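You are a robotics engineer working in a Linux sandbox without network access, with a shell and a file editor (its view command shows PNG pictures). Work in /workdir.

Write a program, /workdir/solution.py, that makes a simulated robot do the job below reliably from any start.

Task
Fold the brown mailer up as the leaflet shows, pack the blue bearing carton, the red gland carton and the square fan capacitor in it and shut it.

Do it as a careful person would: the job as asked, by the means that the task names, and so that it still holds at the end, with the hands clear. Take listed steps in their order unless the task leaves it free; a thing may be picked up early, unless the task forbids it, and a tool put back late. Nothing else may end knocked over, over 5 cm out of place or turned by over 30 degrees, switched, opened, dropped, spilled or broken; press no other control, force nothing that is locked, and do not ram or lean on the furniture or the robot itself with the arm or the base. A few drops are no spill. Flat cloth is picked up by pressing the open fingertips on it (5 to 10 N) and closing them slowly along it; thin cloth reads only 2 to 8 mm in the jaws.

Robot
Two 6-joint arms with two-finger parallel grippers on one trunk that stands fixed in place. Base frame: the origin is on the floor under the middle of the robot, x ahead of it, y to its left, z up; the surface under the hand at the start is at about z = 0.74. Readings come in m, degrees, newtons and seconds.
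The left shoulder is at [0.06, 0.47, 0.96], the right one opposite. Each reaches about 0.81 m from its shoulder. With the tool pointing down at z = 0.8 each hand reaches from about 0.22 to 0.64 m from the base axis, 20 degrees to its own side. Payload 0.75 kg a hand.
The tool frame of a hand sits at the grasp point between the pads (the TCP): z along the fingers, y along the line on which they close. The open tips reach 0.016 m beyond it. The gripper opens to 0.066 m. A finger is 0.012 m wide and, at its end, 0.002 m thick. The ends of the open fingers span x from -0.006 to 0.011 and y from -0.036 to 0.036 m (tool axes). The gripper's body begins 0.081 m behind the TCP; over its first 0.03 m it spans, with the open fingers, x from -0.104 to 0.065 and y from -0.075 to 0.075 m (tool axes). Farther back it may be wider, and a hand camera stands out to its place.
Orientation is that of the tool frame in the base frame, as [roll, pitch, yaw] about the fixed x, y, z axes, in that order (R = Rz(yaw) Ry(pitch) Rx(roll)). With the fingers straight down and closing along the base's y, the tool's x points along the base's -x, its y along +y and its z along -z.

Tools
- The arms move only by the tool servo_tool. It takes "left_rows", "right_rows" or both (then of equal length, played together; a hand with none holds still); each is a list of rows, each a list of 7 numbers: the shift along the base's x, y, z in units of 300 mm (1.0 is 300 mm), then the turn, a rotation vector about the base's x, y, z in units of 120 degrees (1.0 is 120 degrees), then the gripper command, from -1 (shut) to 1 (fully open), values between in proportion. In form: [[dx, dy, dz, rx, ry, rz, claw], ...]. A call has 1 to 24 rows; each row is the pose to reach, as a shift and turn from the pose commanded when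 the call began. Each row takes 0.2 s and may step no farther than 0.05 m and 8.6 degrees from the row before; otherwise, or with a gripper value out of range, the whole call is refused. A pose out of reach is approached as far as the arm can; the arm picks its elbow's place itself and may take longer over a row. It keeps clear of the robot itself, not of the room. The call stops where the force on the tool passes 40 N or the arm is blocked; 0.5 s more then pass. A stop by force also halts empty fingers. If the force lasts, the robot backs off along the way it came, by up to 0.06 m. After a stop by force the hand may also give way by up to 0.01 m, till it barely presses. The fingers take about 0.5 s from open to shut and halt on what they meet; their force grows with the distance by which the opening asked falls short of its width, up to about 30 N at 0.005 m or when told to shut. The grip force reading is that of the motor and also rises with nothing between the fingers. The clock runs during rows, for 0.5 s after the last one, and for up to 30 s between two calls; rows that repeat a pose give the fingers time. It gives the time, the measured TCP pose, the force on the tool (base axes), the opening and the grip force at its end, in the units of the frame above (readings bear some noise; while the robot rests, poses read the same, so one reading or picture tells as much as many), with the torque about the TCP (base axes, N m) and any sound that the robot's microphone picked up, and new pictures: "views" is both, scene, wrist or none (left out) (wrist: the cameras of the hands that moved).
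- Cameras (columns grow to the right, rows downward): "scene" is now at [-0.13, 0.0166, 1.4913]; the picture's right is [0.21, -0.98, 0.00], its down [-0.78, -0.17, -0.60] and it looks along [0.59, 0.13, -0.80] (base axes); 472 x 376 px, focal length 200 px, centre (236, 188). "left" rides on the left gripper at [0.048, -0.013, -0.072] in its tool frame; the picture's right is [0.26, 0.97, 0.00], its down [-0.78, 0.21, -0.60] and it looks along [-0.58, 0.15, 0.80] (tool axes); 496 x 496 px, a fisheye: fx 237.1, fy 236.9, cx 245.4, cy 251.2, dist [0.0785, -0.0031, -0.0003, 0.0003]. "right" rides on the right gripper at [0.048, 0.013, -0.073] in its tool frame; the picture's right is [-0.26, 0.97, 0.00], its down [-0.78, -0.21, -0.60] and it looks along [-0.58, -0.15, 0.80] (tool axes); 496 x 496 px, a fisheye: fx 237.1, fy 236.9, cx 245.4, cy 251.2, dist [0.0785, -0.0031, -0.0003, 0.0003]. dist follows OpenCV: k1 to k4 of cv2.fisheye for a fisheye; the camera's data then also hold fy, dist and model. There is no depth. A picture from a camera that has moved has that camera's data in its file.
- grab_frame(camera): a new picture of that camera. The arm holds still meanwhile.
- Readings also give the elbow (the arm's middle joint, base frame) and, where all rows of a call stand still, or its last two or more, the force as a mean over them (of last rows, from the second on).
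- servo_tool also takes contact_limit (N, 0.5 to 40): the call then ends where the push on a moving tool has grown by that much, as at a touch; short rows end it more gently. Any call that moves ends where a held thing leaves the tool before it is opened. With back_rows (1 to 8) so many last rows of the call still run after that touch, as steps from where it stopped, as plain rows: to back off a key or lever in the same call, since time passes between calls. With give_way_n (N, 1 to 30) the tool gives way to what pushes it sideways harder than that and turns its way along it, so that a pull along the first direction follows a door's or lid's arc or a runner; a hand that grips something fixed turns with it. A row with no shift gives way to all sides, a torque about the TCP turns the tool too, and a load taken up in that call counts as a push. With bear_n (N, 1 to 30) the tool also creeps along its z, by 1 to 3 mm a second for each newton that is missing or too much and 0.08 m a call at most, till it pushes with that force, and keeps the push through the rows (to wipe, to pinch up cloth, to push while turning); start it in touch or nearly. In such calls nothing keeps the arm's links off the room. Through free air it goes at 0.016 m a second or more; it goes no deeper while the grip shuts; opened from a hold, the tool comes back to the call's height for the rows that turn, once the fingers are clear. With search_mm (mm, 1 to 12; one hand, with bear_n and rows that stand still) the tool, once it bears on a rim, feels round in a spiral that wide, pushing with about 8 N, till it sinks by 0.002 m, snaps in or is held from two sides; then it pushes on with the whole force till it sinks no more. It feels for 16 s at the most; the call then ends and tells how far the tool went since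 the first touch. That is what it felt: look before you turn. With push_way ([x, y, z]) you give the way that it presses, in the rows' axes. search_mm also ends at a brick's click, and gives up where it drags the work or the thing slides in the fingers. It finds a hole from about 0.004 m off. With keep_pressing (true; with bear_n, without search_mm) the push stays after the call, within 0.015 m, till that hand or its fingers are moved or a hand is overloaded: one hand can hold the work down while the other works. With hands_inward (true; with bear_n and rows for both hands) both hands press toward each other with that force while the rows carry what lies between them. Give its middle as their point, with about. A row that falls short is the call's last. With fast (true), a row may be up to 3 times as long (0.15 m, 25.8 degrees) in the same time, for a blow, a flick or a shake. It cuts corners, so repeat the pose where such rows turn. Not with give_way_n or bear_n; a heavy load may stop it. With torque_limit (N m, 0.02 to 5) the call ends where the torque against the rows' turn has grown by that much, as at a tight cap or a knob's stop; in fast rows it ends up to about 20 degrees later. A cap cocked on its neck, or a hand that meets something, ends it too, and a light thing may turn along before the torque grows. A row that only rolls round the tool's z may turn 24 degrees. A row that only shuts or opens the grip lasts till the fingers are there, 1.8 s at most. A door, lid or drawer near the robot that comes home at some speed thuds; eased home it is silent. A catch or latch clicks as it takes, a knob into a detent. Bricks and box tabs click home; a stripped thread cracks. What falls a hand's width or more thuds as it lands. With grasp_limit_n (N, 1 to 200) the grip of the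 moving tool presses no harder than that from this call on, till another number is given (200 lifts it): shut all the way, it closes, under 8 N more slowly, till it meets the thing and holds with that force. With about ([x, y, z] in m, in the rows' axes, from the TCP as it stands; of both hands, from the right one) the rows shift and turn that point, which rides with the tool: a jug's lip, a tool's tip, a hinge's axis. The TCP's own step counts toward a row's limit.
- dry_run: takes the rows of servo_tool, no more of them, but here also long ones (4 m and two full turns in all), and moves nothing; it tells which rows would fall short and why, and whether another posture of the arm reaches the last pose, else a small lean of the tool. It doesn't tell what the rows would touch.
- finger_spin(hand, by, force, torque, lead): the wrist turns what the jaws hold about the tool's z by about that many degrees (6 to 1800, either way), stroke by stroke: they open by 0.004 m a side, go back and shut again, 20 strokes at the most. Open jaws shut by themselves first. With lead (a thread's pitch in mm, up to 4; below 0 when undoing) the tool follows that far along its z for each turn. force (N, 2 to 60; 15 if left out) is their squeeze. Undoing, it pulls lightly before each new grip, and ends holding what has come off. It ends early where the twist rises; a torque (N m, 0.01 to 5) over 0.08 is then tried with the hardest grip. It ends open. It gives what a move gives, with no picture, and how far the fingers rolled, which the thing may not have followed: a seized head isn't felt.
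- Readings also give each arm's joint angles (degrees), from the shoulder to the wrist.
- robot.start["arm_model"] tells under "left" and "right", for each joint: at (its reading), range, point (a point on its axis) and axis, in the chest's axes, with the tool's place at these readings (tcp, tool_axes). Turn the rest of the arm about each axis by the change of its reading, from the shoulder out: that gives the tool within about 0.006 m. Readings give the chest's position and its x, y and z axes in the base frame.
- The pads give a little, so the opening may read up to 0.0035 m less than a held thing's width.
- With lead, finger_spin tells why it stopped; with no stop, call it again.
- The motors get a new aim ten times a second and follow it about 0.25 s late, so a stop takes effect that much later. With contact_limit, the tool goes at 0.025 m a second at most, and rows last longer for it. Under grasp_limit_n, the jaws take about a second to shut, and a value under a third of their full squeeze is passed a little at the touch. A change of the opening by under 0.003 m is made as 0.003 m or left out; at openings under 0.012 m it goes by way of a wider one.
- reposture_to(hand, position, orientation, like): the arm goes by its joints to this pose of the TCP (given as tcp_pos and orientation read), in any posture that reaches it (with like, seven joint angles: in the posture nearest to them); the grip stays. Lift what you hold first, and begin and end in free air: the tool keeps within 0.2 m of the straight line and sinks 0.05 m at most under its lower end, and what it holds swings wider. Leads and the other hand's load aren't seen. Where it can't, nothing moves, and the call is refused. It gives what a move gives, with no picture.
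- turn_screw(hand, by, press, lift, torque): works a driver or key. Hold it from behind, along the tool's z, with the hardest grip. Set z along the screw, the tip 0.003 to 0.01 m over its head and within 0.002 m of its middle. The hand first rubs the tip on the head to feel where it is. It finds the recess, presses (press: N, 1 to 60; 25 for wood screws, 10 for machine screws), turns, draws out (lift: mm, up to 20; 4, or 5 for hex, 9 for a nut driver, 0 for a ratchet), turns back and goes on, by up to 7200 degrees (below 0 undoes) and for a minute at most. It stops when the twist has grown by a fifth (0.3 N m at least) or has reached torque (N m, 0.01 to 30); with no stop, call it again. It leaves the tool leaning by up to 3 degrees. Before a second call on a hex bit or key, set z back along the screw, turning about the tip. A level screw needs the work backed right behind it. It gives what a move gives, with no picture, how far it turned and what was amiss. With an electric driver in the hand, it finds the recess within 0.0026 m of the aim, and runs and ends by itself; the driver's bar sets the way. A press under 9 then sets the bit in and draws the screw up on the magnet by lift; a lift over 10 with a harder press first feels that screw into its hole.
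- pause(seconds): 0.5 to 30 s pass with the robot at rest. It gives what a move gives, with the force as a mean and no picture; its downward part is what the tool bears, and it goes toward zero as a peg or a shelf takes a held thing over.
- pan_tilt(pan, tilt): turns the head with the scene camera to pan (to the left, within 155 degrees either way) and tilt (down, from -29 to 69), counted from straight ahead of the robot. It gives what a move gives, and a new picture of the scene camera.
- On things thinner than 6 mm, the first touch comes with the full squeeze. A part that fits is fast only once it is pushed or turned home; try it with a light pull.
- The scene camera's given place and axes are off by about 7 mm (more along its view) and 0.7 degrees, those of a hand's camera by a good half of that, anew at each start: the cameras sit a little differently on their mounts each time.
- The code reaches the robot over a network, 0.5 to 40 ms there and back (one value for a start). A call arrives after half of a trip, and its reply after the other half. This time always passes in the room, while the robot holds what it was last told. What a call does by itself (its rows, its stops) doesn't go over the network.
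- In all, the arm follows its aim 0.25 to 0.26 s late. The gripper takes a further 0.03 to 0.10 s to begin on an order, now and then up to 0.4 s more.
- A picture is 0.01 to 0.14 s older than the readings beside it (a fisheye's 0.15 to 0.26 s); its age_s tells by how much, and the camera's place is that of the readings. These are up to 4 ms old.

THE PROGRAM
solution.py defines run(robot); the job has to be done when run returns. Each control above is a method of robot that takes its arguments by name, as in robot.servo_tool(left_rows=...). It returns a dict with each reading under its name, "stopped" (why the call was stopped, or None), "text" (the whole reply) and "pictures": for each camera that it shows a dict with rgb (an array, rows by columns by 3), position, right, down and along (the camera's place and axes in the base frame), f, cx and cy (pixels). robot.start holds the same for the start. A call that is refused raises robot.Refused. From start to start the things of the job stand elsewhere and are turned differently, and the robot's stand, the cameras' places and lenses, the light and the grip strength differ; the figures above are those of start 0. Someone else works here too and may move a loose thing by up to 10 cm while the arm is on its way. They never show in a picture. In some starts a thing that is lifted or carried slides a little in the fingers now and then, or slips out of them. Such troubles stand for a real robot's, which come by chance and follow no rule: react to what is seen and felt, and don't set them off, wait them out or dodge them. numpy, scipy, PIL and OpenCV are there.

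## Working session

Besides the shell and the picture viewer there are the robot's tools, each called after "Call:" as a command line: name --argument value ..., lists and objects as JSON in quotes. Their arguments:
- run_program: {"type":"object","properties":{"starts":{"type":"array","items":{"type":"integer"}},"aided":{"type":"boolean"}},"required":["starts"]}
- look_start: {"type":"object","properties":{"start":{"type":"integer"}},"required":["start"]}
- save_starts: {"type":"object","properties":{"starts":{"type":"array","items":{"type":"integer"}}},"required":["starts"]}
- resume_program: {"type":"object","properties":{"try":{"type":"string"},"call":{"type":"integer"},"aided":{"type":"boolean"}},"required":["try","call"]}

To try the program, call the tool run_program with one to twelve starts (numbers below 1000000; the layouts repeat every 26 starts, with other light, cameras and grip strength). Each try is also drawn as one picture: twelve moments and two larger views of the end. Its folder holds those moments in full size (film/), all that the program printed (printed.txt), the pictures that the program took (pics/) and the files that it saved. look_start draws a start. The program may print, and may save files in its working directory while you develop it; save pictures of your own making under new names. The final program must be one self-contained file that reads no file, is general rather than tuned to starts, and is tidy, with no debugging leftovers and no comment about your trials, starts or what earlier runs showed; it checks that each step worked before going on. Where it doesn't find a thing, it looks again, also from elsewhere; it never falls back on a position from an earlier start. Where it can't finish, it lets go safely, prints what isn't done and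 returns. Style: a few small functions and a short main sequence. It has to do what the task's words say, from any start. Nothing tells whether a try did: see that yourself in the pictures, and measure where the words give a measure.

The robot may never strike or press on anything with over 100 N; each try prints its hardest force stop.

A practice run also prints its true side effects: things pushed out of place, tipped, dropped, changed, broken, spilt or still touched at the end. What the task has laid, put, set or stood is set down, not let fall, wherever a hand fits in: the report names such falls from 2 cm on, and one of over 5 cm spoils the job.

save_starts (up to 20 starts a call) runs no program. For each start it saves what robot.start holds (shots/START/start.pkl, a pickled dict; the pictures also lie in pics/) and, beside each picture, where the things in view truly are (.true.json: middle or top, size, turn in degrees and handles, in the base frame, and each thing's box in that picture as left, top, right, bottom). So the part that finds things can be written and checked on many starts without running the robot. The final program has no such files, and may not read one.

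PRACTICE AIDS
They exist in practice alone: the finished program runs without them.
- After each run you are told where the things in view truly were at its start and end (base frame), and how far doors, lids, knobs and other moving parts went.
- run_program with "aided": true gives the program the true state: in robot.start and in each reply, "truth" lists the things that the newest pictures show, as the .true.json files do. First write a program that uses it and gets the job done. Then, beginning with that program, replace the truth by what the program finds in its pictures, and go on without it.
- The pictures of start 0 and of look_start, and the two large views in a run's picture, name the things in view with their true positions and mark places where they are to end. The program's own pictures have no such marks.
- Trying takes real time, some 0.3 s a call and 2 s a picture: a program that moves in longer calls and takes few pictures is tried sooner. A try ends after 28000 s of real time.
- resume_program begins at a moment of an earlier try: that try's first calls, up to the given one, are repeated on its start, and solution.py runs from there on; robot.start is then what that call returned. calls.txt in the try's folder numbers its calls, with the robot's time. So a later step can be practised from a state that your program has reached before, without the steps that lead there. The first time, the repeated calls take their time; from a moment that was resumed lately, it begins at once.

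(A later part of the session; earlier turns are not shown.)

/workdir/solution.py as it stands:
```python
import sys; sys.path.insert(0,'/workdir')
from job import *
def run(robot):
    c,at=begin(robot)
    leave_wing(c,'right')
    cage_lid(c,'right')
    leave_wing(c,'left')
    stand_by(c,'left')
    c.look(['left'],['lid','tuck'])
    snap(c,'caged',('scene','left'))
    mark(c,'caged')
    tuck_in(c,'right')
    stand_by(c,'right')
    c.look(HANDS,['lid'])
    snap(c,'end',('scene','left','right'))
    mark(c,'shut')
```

```bash
cd /workdir && head -8 runs/043_start25/printed.txt | cut -c1-250; ls runs/043_start25 | grep snap; python3 show.py 043 "[75,76,77]" 3 500 ""
```

```text
resumed /workdir/runs/042_start25/ck_led.pkl
look r n 192 moved 10.3 [419.6   1.7  -3.1] err [ 3.6  3.7 -0.1] Linner=90/99.3 Rinner=90/85.3 Ltop=90/80.0 Rtop=90/94.0 lid=50/46.4 tuck=45/48.8
corner L [-22.5  86.   81.6] 2.0 R [-28.7 -30.1 126.4] 57.1 box=([0.415, 0.001, 0.743], -4.0, 1) Lwing=90.2 Ltop=80.0 tuck=53.7 lid=47.4 Linner=99.3 Louter=89.6 Rwing=88.0 Rtop=94.0 front=89.5 Rinner=85.3 RfrontE=89.5 Router=89.6 back=91.2
look l n 178 moved 3.7 [416.7   1.1  -2.6] err [3.7 1.1 0.4] Rinner=90/85.3 Ltop=90/80.0 Rtop=90/94.0 lid=53/48.7 tuck=51/54.8
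caged L [-54.5 199.7 133.8] 26.1 R [-27.  -29.6 122.9] 56.8 box=([0.413, 0.0, 0.741], -3.0, 0) tuck=54.8 lid=48.7 Rwing=88.0 Rtop=94.0 front=89.6 Rinner=85.3 Router=89.6 Lwing=88.1 back=91.2 Ltop=80.0 Louter=89.6
MARK caged call 780 t 994.9
look l n 221 moved 16.5 [430.5   3.   -0.9] err [ 1.5  1.  -1.9] Rinner=90/85.3 Ltop=90/80.0 Rtop=90/94.0
bend122 L [-60.9 198.3 135.5] 26.1 R [-37.8 -30.6 107.1] 30.7 box=([0.429, 0.002, 0.741], 1.0, 0) tuck=87.7 lid=59.8 Rwing=88.3 front=89.6 Rtop=94.0 Rinner=85.3 Router=89.6 Lwing=88.3 back=91.2 Ltop=80.0 Louter=89.6
snap_075_corner.pkl
snap_076_caged.pkl
snap_077_bend122.pkl
snap_078_bend131.pkl
snap_079_bend140.pkl
snap_080_bend150.pkl
snap_081_lid60.pkl
snap_082_lid66.pkl
snap_083_lid72.pkl
snap_084_pressed.pkl
snap_085_end.pkl
```

View /workdir/v/a.png

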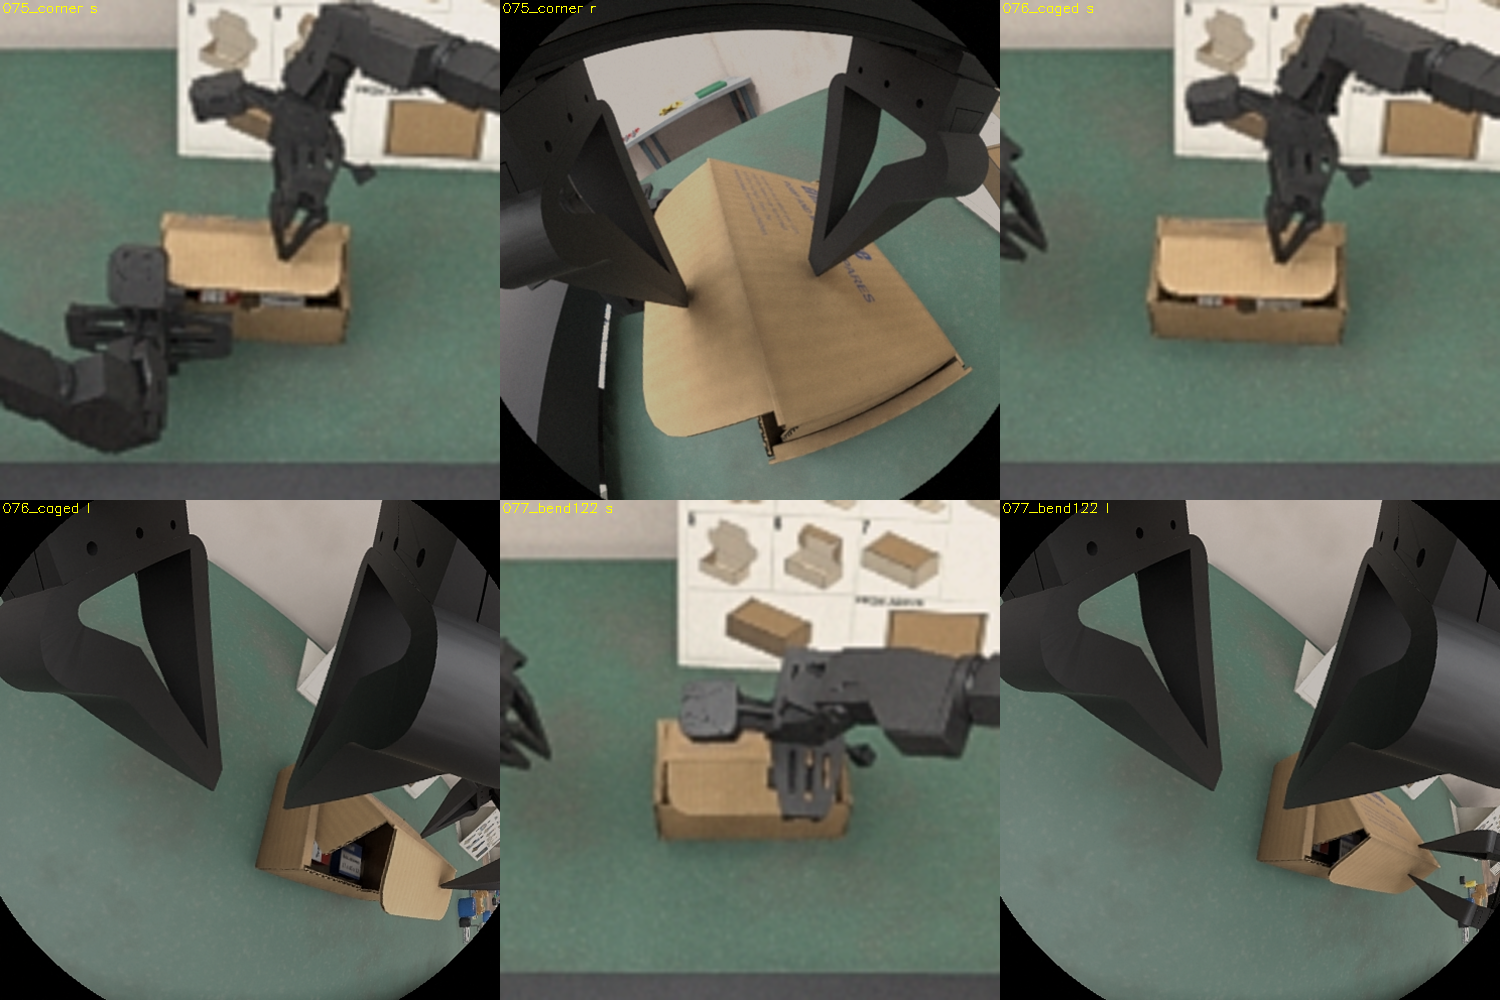

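```bash
cd /workdir && ls && wc -l lib.py job.py dev.py fake.py solution.py
```

```text
__pycache__
c1.npy
c1.pkl
cal1.py
carve.py
dev.py
err1.py
err2.py
err3.py
err4.py
err5.py
explore.py
fake.py
fing.py
job.py
job_old.py
job_old2.py
kin.py
lay.py
lib.py
log.pkl
model.py
mont.py
pics
rect.py
runs
shots
show.py
solution.py
start0
t1.py
t10.py
t11.py
t12.py
t13.py
t14.py
t15.py
t16.py
t2.py
t3.py
t4.py
t5.py
t6.py
t7.py
t8.py
t9.py
tmpl.py
v
  610 lib.py
  562 job.py
   66 dev.py
   98 fake.py
   16 solution.py
 1352 total
```

```bash
cd /workdir && cat lib.py
```

```text
import re

import cv2
import numpy as np
from scipy.optimize import least_squares
from scipy.spatial.transform import Rotation

def say(*a): print(*[round(float(x),1) if isinstance(x,(float,np.floating)) else x for x in a])
inv = np.linalg.inv
norm = np.linalg.norm
HANDS = ('left', 'right')
SIDE = {'left': 1, 'right': -1}
TABLE = 740.0
CARD = 3.0
TABLE_COLOUR = (97, 119, 105)

# ---------------------------------------------------------------- rigid motions (mm, degrees)

def turn(vector):
    return cv2.Rodrigues(np.radians(np.asarray(vector, float)))[0]

def turn_of(R):
    return Rotation.from_matrix(R[:3, :3]).as_rotvec(degrees=True)

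def pose(R=np.eye(3), p=(0, 0, 0)):
    T = np.eye(4)
    T[:3, :3], T[:3, 3] = R, p
    return T

def nudge(x):
    return pose(turn(x[:3]), x[3:])

def about(point, vector):
    R = turn(vector)
    return pose(R, point - R @ point)

def apply(T, points):
    return np.asarray(points, float) @ T[:3, :3].T + T[:3, 3]

def unit(v):
    v = np.asarray(v, float)
    return v / (norm(v, axis=-1, keepdims=True) + 1e-12)

def planar(x, y, yaw):
    return pose(turn([0, 0, yaw]), [x, y, TABLE])

def yaw_of(T):
    return np.degrees(np.arctan2(T[1, 0], T[0, 0]))

def apart(A, B):
    return norm((A - B)[:3, 3]) + norm(turn_of(A @ inv(B))) * 1.5

def blend(A, B, s, point=np.zeros(3)):
    R = turn(turn_of(B[:3, :3] @ A[:3, :3].T) * s) @ A[:3, :3]
    return pose(R, (1 - s) * apply(A, point) + s * apply(B, point) - R @ point)

# ---------------------------------------------------------------- cameras

def project(pic, P):
    if 'dist' not in pic:
        return P[..., :2] / np.maximum(P[..., 2:], 1) * pic['f'] + [pic['cx'], pic['cy']]
    r = np.hypot(P[..., 0], P[..., 1]) + 1e-9
    t = np.arctan2(r, P[..., 2])
    bent = t * np.polyval([*pic['dist'][::-1], 1], t * t)
    return P[..., :2] * (bent / r)[..., None] * [pic['f'], pic['fy']] + [pic['cx'], pic['cy']]

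def stated_camera(pic):
    R = Rotation.from_matrix(np.array([pic['right'], pic['down'], pic['along']]).T).as_matrix()
    return pose(R, np.array(pic['position']) * 1000)

def sample(image, px, outside=0):
    px = px.astype(np.float32)
    return cv2.remap(image, px[..., 0], px[..., 1], cv2.INTER_LINEAR, borderValue=outside)

def edge_normals(pic, T, P, tangent, outward):
    at = project(pic, apply(T, P))
    n = unit(project(pic, apply(T, P + tangent)) - at)[:, ::-1] * [1, -1]
    return at, n * np.sign(((project(pic, apply(T, P + outward)) - at) * n).sum(1))[:, None]

def find_steps(image, at, n, reach, gate=None):
    """Where the image falls most steeply along each normal: the places and the heights of the steps."""
    o = np.arange(-reach - 1.5, reach + 1.51, .25)
    line = at[:, None] + o[:, None] * n[:, None]
    s = sample(image, line)
    fall = s[:, :-8] - s[:, 8:]
    if gate is not None:
        fall = fall * gate(line[:, :-8], line[:, 8:])
    i, k = fall[:, 2:-2].argmax(1) + 2, np.arange(len(at))
    a, b, c = fall[k, i - 2], fall[k, i], fall[k, i + 2]
    off = o[i + 4] + np.clip(.25 * (a - c) / (a - 2 * b + c - 1e-6), -.5, .5)
    return at + off[:, None] * n, np.where(abs(off) < reach - .1, b, 0)

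# ---------------------------------------------------------------- the mailer

def both_v(half):
    return half + [(u, -v) for u, v in half[::-1]]

def both_u(half):
    return half + [(-u, v) for u, v in half[::-1]]

def blank():
    """Each panel: parent, a point of its crease, the crease's axis, outline (u to the lid, v to the left)."""
    ear = [(59.5, 95), (59.5, 143), (64, 147.3), (101.5, 147.3), (115.5, 123), (118, 95)]
    wing = [(122.5, 87), (123.5, 97), (128, 107), (139.5, 120), (153, 131), (169, 141), (204, 141), (223, 87)]
    panels = {
        'base': (None, None, None, both_v([(56.5, 98.2), (-56.5, 98.2)])),
        'back': ('base', (56.5, 0), (0, -1), both_v([(56.5, 95), (119.5, 95)])),
        'front': ('base', (-56.5, 0), (0, 1), both_v([(-56.5, 95), (-119.5, 95), (-119.5, 10), (-112.5, 7)])),
        'lid': ('back', (119.5, 0), (0, -1), both_v([(119.5, 87.3), (229.5, 87.3)])),
        'tuck': ('lid', (229.5, 0), (0, -1), both_v([(229.5, 82.7), (268, 82.8), (277, 79.8), (283.3, 73), (286.3, 62)]))}
    for hand, s in SIDE.items():
        for name, parent, v, outline in (
                ('back ear', 'back', 95, ear), ('front ear', 'front', 95, [(-u, v) for u, v in ear]),
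                ('wing', 'lid', 87, wing), ('outer', 'base', 98.2, both_u([(58, 98.2), (58, 161.3)])),
                ('top', hand + ' outer', 161.3, both_u([(54.2, 161.3), (54, 168.2)])),
                ('inner', hand + ' top', 168.2, both_u([(54, 168.2), (50.7, 229.7)]))):
            panels[hand + ' ' + name] = (parent, (0, s * v), (s, 0), [(u, s * v) for u, v in outline])
    return panels

PANELS = blank()
OUTLINES = {name: np.array(p[3], np.float32) for name, p in PANELS.items()}

def panel_frames(angles):
    frames = {'base': np.eye(4)}
    for name, (parent, point, axis, _) in list(PANELS.items())[1:]:
        frames[name] = frames[parent] @ about(np.r_[point, CARD / 2], np.r_[axis, 0] * angles.get(name, 0))
    return frames

def within(outline, p):
    return cv2.pointPolygonTest(outline, (float(p[0]), float(p[1])), False) >= 0

def rim(name, step=4):
    """Points along a panel's outline with their outward normals."""
    q, out = OUTLINES[name], []
    for a, b in zip(q, np.roll(q, -1, 0)):
        n, count = unit([b[1] - a[1], a[0] - b[0]]), int(norm(b - a) / step)
        n *= -1 if within(q, (a + b) / 2 + n * .3) else 1
        out += [[*(a + (b - a) * (k + .5) / count), CARD, *n, 0] for k in range(count)]
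    return np.array(out)

FLAT_RIM = np.array([r for name in PANELS for r in rim(name)
                     if not any(within(q, r[:2] + r[3:5] * d) for q in OUTLINES.values() for d in (1, 3, 6))])

def balanced(rgb):
    """The picture with its warmth and brightness set by the table's top."""
    r, g, b = np.log(cv2.GaussianBlur(rgb.astype(np.float32), (0, 0), 2) + 4).transpose(2, 0, 1)
    top = (g - (r + b) / 2 > .07) & (g - r > .04) & (g > 4)
    gain = np.log(TABLE_COLOUR / np.median(rgb[top], 0)) if top.sum() > 500 else np.zeros(3)
    return (rgb * np.exp([gain[0], (gain[0] + gain[2]) / 2, gain[2]])).astype(np.float32)

def colours(rgb):
    """How much each pixel looks like the green top, like card, white, blue, red or black: each from 0 to 1."""
    r, g, b = np.log(cv2.GaussianBlur(rgb, (0, 0), .8) + 4).transpose(2, 0, 1)
    over = lambda value, least, span=.08: np.clip((value - least) / span, 0, 1)
    out = {'blue': over(b - np.maximum(g, r), .12), 'red': over(r - g, .3) * over(b - g, -.22), 'white': over(np.minimum(r, b), 4.9, .2)}
    out['card'] = over(r - b, .2) * (1 - out['red']) * (r > g)
    out['green'] = over(g - r, .04) * (1 - out['blue'])
    out['white'] *= (1 - out['card']) * (1 - out['green'])
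    tint, top = g - (r + b) / 2, out['green'] > .5
    out['grey'] = over(np.median(np.r_[tint[top], .15]) - tint, .075, .05) * (1 - out['card']) * (1 - out['red']) * (1 - out['blue'])
    out['black'] = out['grey'] * over(np.median(np.r_[g[top], 4.7]) - g, .15, .15)
    return out

def card_shade(rgb):
    """+1 where a picture shows card, -1 where it shows the green top or anything pale, 0 where it can't tell."""
    seen = colours(rgb)
    return seen['card'] - seen['green'] - seen['white']

def top_view(pic, camera, centre, size, step, z=TABLE + CARD):
    X, Y = np.meshgrid(*(middle + np.arange(-half, half + step / 2, step) for middle, half in zip(centre, np.broadcast_to(size, 2))), indexing='ij')
    P = np.stack([X, Y, np.full_like(X, z)], -1)
    return sample(pic['rgb'].astype(np.float32), project(pic, apply(inv(camera), P)), TABLE_COLOUR), P

def search(view, faces, shade, centre, size, yaws, step, rim=20, barred=lambda P: 0):
    """Where on the table a body's shadow, cast from the camera, best covers the pixels that `shade` rates high; and how well."""
    eye = view[1][:3, 3]
    cast = lambda P: (eye + (P - eye) * (eye[2] - TABLE) / (eye[2] - P[:, 2:]))[:, :2] - centre
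    shadows = {yaw: [cast(apply(planar(*centre, yaw), face)) / step for face in faces] for yaw in yaws}
    half = int(max(abs(q).max() for shadow in shadows.values() for q in shadow) + 2 * rim / step)
    rgb, P = top_view(*view, centre, (half + np.floor_divide(size, step)) * step, step, TABLE)
    rating, best = shade(rgb).astype(np.float32), (None, -np.inf)
    for yaw, shadow in shadows.items():
        shape = np.zeros((2 * half + 1,) * 2, np.float32)
        for q in shadow:
            cv2.fillPoly(shape, [np.round((q[:, ::-1] + half) * 16).astype(np.int32)], 1, shift=4)
        shape -= cv2.GaussianBlur(shape, (0, 0), rim / step)
        score = cv2.matchTemplate(rating, shape, cv2.TM_CCORR) / abs(shape).sum() - barred(P[half:-half, half:-half])
        i, j = np.unravel_index(score.argmax(), score.shape)
        if score[i, j] > best[1]:
            best = planar(*P[i + half, j + half, :2], yaw), float(score[i, j])
    return best

def search_mailer(view, angles, centre, size, yaws):
    frames = panel_frames(angles)
    return search(view, [apply(frames[name], np.c_[q, np.full(len(q), CARD)]) for name, q in OUTLINES.items()], card_shade, centre, size, yaws, 4)

ITEMS = {'square fan capacitor': ('black', 47, 30, 17), 'blue bearing carton': ('blue', 46, 46, 16), 'red gland carton': ('red', 42, 42, 18)}

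def search_item(view, name, centre, size, step, **options):
    colour, length, width, height = ITEMS[name]
    def shade(rgb):
        seen = colours(rgb)
        near = lambda mask: cv2.dilate(cv2.blur(mask, (int(4 / step),) * 2), np.ones((int(40 / step) | 1,) * 2))
        if step == 1:
            seen['black'] = seen['grey'] * (1 - seen['white'])
        own = (seen['grey'] + seen['red'] + seen['blue']) * near(seen[colour])
        if colour == 'black':
            own *= 1 - near(seen['red'] + seen['blue'])
        return own - (1 - own) * (1 - .7 * seen['white'])
    foot = np.array([[1, 1, 0], [-1, 1, 0], [-1, -1, 0], [1, -1, 0]]) * [length / 2, width / 2, 0]
    top = foot + [0, 0, height]
    faces = [top] + [np.array([foot[k - 1], foot[k], top[k], top[k - 1]]) for k in range(4)]
    return search(view, faces, shade, centre, size, np.arange(0, 90 if length == width else 180, 2.5 * step), step, 8, **options)

def free_depth(view):
    """How far back the table is free in the middle, up to the leaflet's foot."""
    rgb, P = top_view(*view, (700, 0), (160, 240), 4, TABLE)
    white = cv2.morphologyEx((colours(rgb)['white'] > .5).astype(np.uint8), cv2.MORPH_OPEN, np.ones((2, 15)))
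    return P[(white > 0) & (abs(P[..., 1]) < 150), 0].min(initial=850)

def fit_flat(pic, T, reaches=(12, 6, 3, 2), spread=(4, 20)):
    """The flat blank in the camera's frame, from a guess T; with the fit's information matrix and its points."""
    rgb, guess = pic['rgb'].astype(np.float32), T
    red = cv2.GaussianBlur(rgb[..., 0] - .5 * rgb[..., 1], (0, 0), .6)
    lit = cv2.erode((cv2.GaussianBlur(rgb.max(2), (0, 0), 1) > 66).astype(np.float32), np.ones((3, 3)))
    N = FLAT_RIM[:, 3:]
    for reach in reaches:
        P = FLAT_RIM[:, :3].copy()
        P[((inv(T)[:3, 3] - P) * N).sum(1) > 0, 2] = 0
        at, n = edge_normals(pic, T, P, np.cross(N, [0, 0, 1]), N)
        seen, height = find_steps(red, at, n, reach)
        ok = (height > 12) & (sample(lit, (seen + n * 3)[None])[0] > .9)
        def misfit(x):
            U = nudge(x) @ T
            off = U @ inv(guess)
            return np.r_[((project(pic, apply(U, P[ok])) - seen[ok]) * n[ok]).sum(1),
                         turn_of(off) / spread[0] * .3, off[:3, 3] / spread[1] * .3]
        fit = least_squares(misfit, np.zeros(6), loss='cauchy', f_scale=max(.4, reach / 5), diff_step=None)
        T = nudge(fit.x) @ T
    return T, fit.jac.T @ fit.jac, int((abs(fit.fun[:-6]) < .6).sum())

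RIMS = {name: rim(name, 3) for name in PANELS}

def cover(pic, T, frames):
    """The pixels that the mailer covers, with its base at T in the camera's frame."""
    mask = np.zeros(pic['rgb'].shape[:2], np.float32)
    for name, points in RIMS.items():
        for z in (0, CARD):
            P = apply(T @ frames[name], points[:, :3] * [1, 1, z / CARD])
            P = P[P[:, 2] > .2 * norm(P, axis=1)]
            if len(P) > 2:
                cv2.fillPoly(mask, [np.round(project(pic, P) * 16).astype(np.int32)], 1, shift=4)
    return mask

def outline_matches(pic, T, frames, reach):
    """Points of each panel on the mailer's outline, and where the picture shows that outline."""
    rgb, mask, out = pic['rgb'].astype(np.float32), cover(pic, T, frames), {}
    red = cv2.GaussianBlur(rgb[..., 0] - .5 * rgb[..., 1], (0, 0), .6)
    lit = cv2.erode((cv2.GaussianBlur(rgb.max(2), (0, 0), 1) > 60).astype(np.float32), np.ones((3, 3)))
    for name, points in RIMS.items():
        U, P, N = T @ frames[name], points[:, :3].copy(), points[:, 3:]
        eye = inv(U)[:3, 3]
        P[(((eye - P) * N).sum(1) > 0) == (eye[2] > 0), 2] = 0
        at, n = edge_normals(pic, U, P, np.cross(N, [0, 0, 1]), N)
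        seen, height = find_steps(red, at, n, reach)
        free = sample(mask, at[:, None] + n[:, None] * np.array([2, 3.5, 5])[:, None]).max(1) == 0
        ok = free & (height > 12) & (sample(lit, (seen + n * 3)[None])[0] > .9) & (apply(U, P)[:, 2] > 10)
        out[name] = P[ok], seen[ok], n[ok]
    return out

def fit_mailer(views, box, angles, free, reaches=(12, 6, 3, 2), doubt=10):
    """The mailer's place on the table and the angles of the creases named in `free`, from its outline in the views."""
    def state(x):
        return box @ nudge([0, 0, x[2], x[0], x[1], 0]), {**angles, **{name: angles.get(name, 0) + a for name, a in zip(free, x[3:])}}
    def bases(x):
        return [nudge(np.r_[slip, 0, 0, 0]) @ inv(camera) @ state(x)[0] for (_, camera), slip in zip(views, x[3 + len(free):].reshape(-1, 3))]
    def misfit(x):
        frames = panel_frames(state(x)[1])
        return np.concatenate([((project(pic, apply(T @ frames[name], P)) - seen) * n).sum(1) for (pic, _), T, found in zip(views, bases(x), matches)
                               for name, (P, seen, n) in found.items() if len(P)] + [np.zeros(0)])
    spread = np.r_[doubt, doubt, doubt / 2, np.full(len(free), 15), np.full(3 * len(views), .04)]
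    x = np.zeros(len(spread))
    for reach in reaches:
        matches = [outline_matches(pic, T, panel_frames(state(x)[1]), reach) for (pic, _), T in zip(views, bases(x))]
        scale = max(.5, reach / 4)
        x = least_squares(lambda x: np.r_[np.arctan(misfit(x) / scale) * scale, x / spread * .5], x, x_scale=spread, max_nfev=8).x
    return *state(x), int((abs(misfit(x)) < 1).sum())

def search_angle(views, box, angles, name, choices):
    """The angle of one crease at which the mailer best covers the card that the views show."""
    shades = [card_shade(pic['rgb'].astype(np.float32)) for pic, _ in views]
    scores = [sum((cover(pic, inv(camera) @ box, panel_frames({**angles, name: a})) * shade).sum() for (pic, camera), shade in zip(views, shades)) for a in choices]
< truncated lines 293-352 >
...ue)
            e, J = np.r_[turn_of(X[:3, :3] @ T[:3, :3].T), X[:3, 3] - T[:3, 3]] * weights, J * weights[:, None]
            if abs(e).max() < .01:
                break
            step = np.linalg.solve(J.T @ J + .01 * np.eye(6), J.T @ e)
            q = q + step * min(1, 15 / abs(step).max())
            q[:5] = np.clip(q[:5], *self.limits[:5].T)
        return np.r_[q[:5], np.clip(q[5], *self.limits[5] + [spare, -spare])]

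    def solve(self, X):
        """Joint angles for a pose with the wrist as it is now and its roll within range, and whether they reach the pose with ease."""
        q = self.q + self.offsets
        for s in (.5, 1):
            q = self.inverse(blend(self.pose, X, s), q, -720)
        q[5] = (q[5] + 180) % 360 - 180
        spare = np.minimum(q - self.limits[:, 0], self.limits[:, 1] - q)
        return q, norm((self.forward(q) - X)[:3, 3]) < .5 and (spare > [5, 5, 20, 5, 5, 15]).all() and abs(q[4]) > 12

    def read(self, reply):
        R = Rotation.from_euler('xyz', reply[self.name + '_orientation'], degrees=True).as_matrix()
        self.reading = pose(R, np.array(reply[self.name + '_tcp_pos']) * 1000)
        self.q = self.inverse(self.reading, np.array(reply[self.name + '_joint angles'])[JOINTS])
        self.width = reply[self.name + '_width'] * 1000

    @property
    def pose(self):
        return self.forward(self.q + self.offsets)

    @property
    def target(self):
        return self.forward(self.aim + self.offsets)

    def fit_mount(self, shots):
        """Find how the camera sits on the hand from the fingers' outline in its pictures."""
        x = np.zeros(6)
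        for reach in (16, 8, 4, 2):
            found = []
            for pic, width in shots:
                green = cv2.GaussianBlur(pic['rgb'][..., 1].astype(np.float32), (0, 0), .6)
                P, tangent, outward = finger_edges(width)
                at, n = edge_normals(pic, inv(self.mount @ nudge(x)), P, tangent, outward)
                seen, height = find_steps(-green, at, n, reach, lambda a, b: sample(green, a) < 85)
                found.append((pic, P[height > 15], seen[height > 15], n[height > 15]))
            def misfit(x):
                T = inv(self.mount @ nudge(x))
                return np.concatenate([((project(pic, apply(T, P)) - seen) * n).sum(1) for pic, P, seen, n in found] + [x / [1, 1, 1, 6, 6, 12]])
            x = least_squares(misfit, x, loss='cauchy', f_scale=max(.4, reach / 5)).x
        self.mount = self.mount @ nudge(x)
        return x

def tool(at, along, across, point=TIP):
    """The hand's pose with its `point` at `at`, the fingers pointing `along` and closing `across`."""
    z = unit(along)
    y = unit(across - z * (z @ across))
    R = np.array([np.cross(y, z), y, z]).T
    return pose(R, at - R @ point)

def hand_at(at, yaw, lean=0, roll=0, point=TIP):
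    """Fingers down, leaning by `lean` toward the heading `yaw`, and rolled about themselves."""
    R = turn([0, 0, yaw]) @ turn([0, -lean, 0]) @ np.diag([-1., 1, -1]) @ turn([0, 0, roll])
    return pose(R, at - R @ point)

class Cell:
    squeeze, carrying, clicks = 200, False, 0

    def __init__(self, robot):
        self.robot, self.reply = robot, robot.start
        self.arms = {name: Arm(name, robot.start) for name in HANDS}
        self.box, self.scene_fix, self.angles, self.items = None, np.eye(4), {}, {}

    def take(self, reply):
        self.reply = reply
        self.clicks += ''.join(re.findall('heard:.*', reply['text'])).count('click')
        for arm in self.arms.values():
            arm.read(reply)

    def jump(self, name, X, flip=False):
        """Go to a pose by the joints, if asked with the wrist turned over."""
        arm = self.arms[name]
        q = arm.inverse(X, arm.q + arm.offsets)
        if flip:
            q = np.r_[q[:3], q[3] % 360 - 180, -q[4], q[5] % 360 - 180]
        arm.aim = arm.inverse(X, q) - arm.offsets
        arm.command = arm.forward(arm.aim + arm.bias)
        self.take(self.robot.reposture_to(hand=name, position=list(arm.command[:3, 3] / 1000),
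                  orientation=list(Rotation.from_matrix(arm.command[:3, :3]).as_euler('xyz', degrees=True)), like=list(np.insert(arm.aim, 2, 0))))

    def move(self, speed=150, hold=2, **paths):
        """Lead the fingertips through poses; a pose may come paired with the opening to reach there."""
        paths = {name: [p if isinstance(p, tuple) else (p, None) for p in (path if isinstance(path, list) else [path])] for name, path in paths.items()}
        last = {name: (self.arms[name].target, self.arms[name].grip) for name in paths}
        steps = {name: [] for name in paths}
        for k in range(max(map(len, paths.values()))):
            legs = {}
            for name, path in paths.items():
                X, grip = path[min(k, len(path) - 1)]
                legs[name] = last[name], (last[name][0] if X is None else X, last[name][1] if grip is None else grip)
                last[name] = legs[name][1]
            count = int(max(max(norm(apply(A, TIP) - apply(B, TIP)) / speed / .2, norm(turn_of(B @ inv(A))) / 5.5, abs(g - h) / 25) for (A, g), (B, h) in legs.values()) + .999) or 1
            for name, ((A, g), (B, h)) in legs.items():
                steps[name] += [(blend(A, B, s, TIP), g + s * (h - g)) for s in np.arange(1, count + 1) / count]
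        return self.play({name: self.commands(self.arms[name], s, hold) for name, s in steps.items()})

    def commands(self, arm, steps, hold):
        """Poses to command so that the joints, which trail by their friction, pass through the steps."""
        out = []
        for X, grip in steps + steps[-1:] * hold:
            q = arm.inverse(X, arm.aim + arm.offsets, 8) - arm.offsets
            arm.trail = np.clip(arm.trail + (q - arm.aim) * 10, -1, 1)
            arm.aim, arm.grip = q, grip
            arm.borne = arm.borne + np.clip(arm.load - arm.borne, -3, 3)
            T, J = arm.forward(q, True)
            strain = (J[:3].T @ np.cross(T[:3, :3] @ arm.contact, arm.borne) + np.degrees(J[3:]).T @ arm.borne) / 1000 / STIFFNESS
            out.append((arm.forward(q + arm.trail * DEAD_BAND + arm.bias + strain), grip))
        return out

    def subdivide(self, commands):
        out = {name: [(self.arms[name].command, None)] for name in commands}
        for row in zip(*commands.values()):
            legs = [(poses, poses[-1][0], X, grip) for poses, (X, grip) in zip(out.values(), row)]
            count = int(max(max(norm((B - A)[:3, 3]) / 48, norm(turn_of(B @ inv(A))) / 8.3) for _, A, B, _ in legs)) + 1
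            for poses, A, B, grip in legs:
                poses += [(blend(A, B, (k + 1) / count), grip) for k in range(count)]
        return {name: poses[1:] for name, poses in out.items()}

    def play(self, commands):
        """Send the commands as rows; False if they were cut short."""
        for _ in range(40):
            commands, rows = self.subdivide(commands), {}
            for name, todo in commands.items():
                last = self.arms[name].command
                rows[name + '_rows'] = [[*(X[:3, 3] - last[:3, 3]) / 300, *turn_of(X @ inv(last)) / 120, float(np.clip(grip / OPEN * 2 - 1, -1, 1))] for X, grip in todo[:24]]
            self.take(self.robot.servo_tool(**rows, grasp_limit_n=self.squeeze))
            stopped, short = self.reply['stopped'], 'out of reach' in self.reply['text']
            let_go = re.search(r'row (\d+).*held thing left', self.reply['text'])
            for name, todo in commands.items():
                arm = self.arms[name]
                arm.command = arm.reading if stopped else arm.forward(arm.q + arm.bias + arm.trail * DEAD_BAND) if short else todo[:24][-1][0]
            if (stopped or short) and (self.carrying or not let_go):
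                for name in commands:
                    self.arms[name].aim = self.arms[name].q
                return False
            commands = {name: todo[int(let_go[1]) - 1 if let_go else 24:] for name, todo in commands.items()}
            if not any(commands.values()):
                return True
        return False

    def swing(self, name, X, grip=None):
        """Go straight to a pose, turning the hand the way round that the wrist allows."""
        arm = self.arms[name]
        start, q = arm.target, arm.solve(X)[0]
        path = [(arm.forward(q * s + (1 - s) * (arm.aim + arm.offsets))[:3, :3], apply(blend(start, X, s, TIP), TIP)) for s in (.25, .5, .75)]
        return self.go(**{name: [(pose(R, p - R @ TIP), grip) for R, p in path] + [X]})

    def go(self, speed=150, within=1.5, **paths):
        """Move through free air, and make up for what the soft joints fall short."""
        done = self.move(speed, **paths)
        goals = {name: self.arms[name].target for name in paths}
        for _ in range(3):
            for name in goals if done else ():
                arm = self.arms[name]
                arm.bias = np.clip(arm.bias + np.clip(arm.aim - arm.q, -1, 1) * .8 * (abs(arm.trail) > .9), -3, 3)
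            goals = {name: X for name, X in goals.items() if norm(apply(X, TIP) - apply(self.arms[name].pose, TIP)) > within}
            if not done or not goals:
                break
            for name in goals:
                self.arms[name].aim = self.arms[name].q
            done = self.move(**goals)
        return done

    def push(self, speed=40, most=10, within=1, **goals):
        """Move against a spring, aiming beyond the goals by what the hands fall short."""
        extra = {name: np.zeros(3) for name in goals}
        for _ in range(4):
            self.move(speed, **{name: pose(p=extra[name]) @ X for name, X in goals.items()})
            short = {name: apply(X, TIP) - apply(self.arms[name].pose, TIP) for name, X in goals.items()}
            if max(map(norm, short.values())) < within:
                break
            extra = {name: np.clip(extra[name] + short[name] * .8, -most, most) for name in goals}
        return short

    def view(self, name):
        """A new picture, with its camera's pose."""
        pic = self.robot.grab_frame(camera=name)['pictures'][name]
        camera = stated_camera(pic) @ self.scene_fix if name == 'scene' else self.arms[name].pose @ self.arms[name].mount
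        return {**pic, 'rgb': balanced(pic['rgb'])}, camera

    def bare_view(self, name):
        """A new view with the hands painted over in the table's colour."""
        pic, camera = self.view(name)
        if name != 'scene':
            cv2.circle(pic['rgb'], (int(pic['cx']), int(pic['cy'])), 330, TABLE_COLOUR, 140)
            pic['rgb'][-70:] = TABLE_COLOUR
        for arm in self.arms.values():
            fingers = [(np.linspace(*ends, 9).reshape(-1, 3) + [0, arm.width / 2, 0]) * [1, s, 1] for s in (1, -1) for ends in (FINGER[:2], FINGER[2:])]
            for part in fingers + [np.vstack([BODY, BODY - [0, 0, 60]])] * (arm.name != name):
                P = apply(inv(camera) @ arm.pose, part)
                P = P[P[:, 2] > .1 * norm(P, axis=1)]
                if len(P):
                    hull = cv2.convexHull(project(pic, P).astype(np.int32))
                    cv2.polylines(cv2.fillConvexPoly(pic['rgb'], hull, TABLE_COLOUR), [hull], True, TABLE_COLOUR, 10)
        return pic, camera

    def look(self, hands=(), free=(), search={}):
        """Bring the mailer's place, and the creases named, up to date; tells how far the mailer was from where it was thought to be."""
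        before, scene, views = self.box, self.view('scene'), [self.view(name) for name in hands]
        (_, here), (there, elsewhere) = (search_mailer(scene, self.angles, self.box[:2, 3], size, yaw_of(self.box) + yaws)
                                         for size, yaws in ((12, np.arange(-3, 4, 3)), (140, np.arange(-32, 33, 4))))
        box = fit_mailer([scene], there if elsewhere > here + .04 else self.box, self.angles, free, (4, 3, 2))[0]
        if apart(box, self.box) > 5:
            self.box = box
        for name, choices in search.items():
            self.angles[name] = search_angle(views + [scene], self.box, self.angles, name, choices)
        if hands:
            self.box, self.angles, self.count = fit_mailer(views, self.box, self.angles, [*free, *search])
        return apart(before, self.box)

    def survey(self):
        """Look at the flat blank from several stations and fit the joints' zero errors to what is seen."""
        middle, sightings = np.array([np.clip(self.box[0, 3], 320, 360), self.box[1, 3] / 3, TABLE]), []
        for k, (at, yaw, lean, roll) in enumerate(STATIONS):
            self.go(within=30, **{name: (hand_at(middle + np.multiply(at, [1, s, 1]), s * yaw, lean, s * roll), OPEN) for name, s in SIDE.items()})
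            for name, arm in self.arms.items():
                pic, camera = self.view(name)
                if k == 0:
                    arm.fit_mount([(pic, arm.width)])
                    camera = arm.pose @ arm.mount
                guess, _ = search_mailer((pic, camera), {}, self.box[:2, 3], 60, yaw_of(self.box) + np.arange(-10, 11, 2))
                T, information, count = fit_flat(pic, inv(camera) @ guess)
                if count > 60:
                    sightings.append((name, arm.q, T, information))
        return self.adjust(sightings)

    def align_scene(self):
        """Fit the scene camera's mounting to the flat blank, whose place the hands have measured."""
        pic, camera = self.view('scene')
        T = fit_flat(pic, inv(camera) @ self.box, (9, 5, 3, 2), (1.5, 4))[0]
        self.scene_fix = self.scene_fix @ inv(camera) @ self.box @ inv(T)

    def adjust(self, sightings):
        """Fit the joints' zero errors and the blank's place to the sightings, leaving out those that don't agree."""
        x = np.r_[self.arms['left'].offsets, self.arms['right'].offsets, self.box[:2, 3], yaw_of(self.box)]
        slack = np.diag(np.square([.12, .12, .12, .6, .6, .6]))
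        def misfit(x):
            out = [x[:12] / np.tile([1, 1, 1, 2, 2, 4], 2)]
            for name, q, T, information in sightings:
                arm = self.arms[name]
                off = inv(arm.forward(q + (x[:6] if name == 'left' else x[6:12])) @ arm.mount) @ planar(*x[12:]) @ inv(T)
                out.append(np.linalg.cholesky(inv(inv(information) * .3 + slack)).T @ np.r_[turn_of(off), off[:3, 3]])
            return np.concatenate(out)
        while all(sum(sighting[0] == name for sighting in sightings) >= 4 for name in HANDS):
            fit = least_squares(misfit, x, loss='soft_l1', f_scale=2)
            x, errors = fit.x, norm(fit.fun[12:].reshape(-1, 6), axis=1)
            say('adjust', x, errors)
            if errors.max() < 5:
                self.arms['left'].offsets, self.arms['right'].offsets, self.box = x[:6], x[6:12], planar(*x[12:])
                return True
            del sightings[errors.argmax()]
        return False
```

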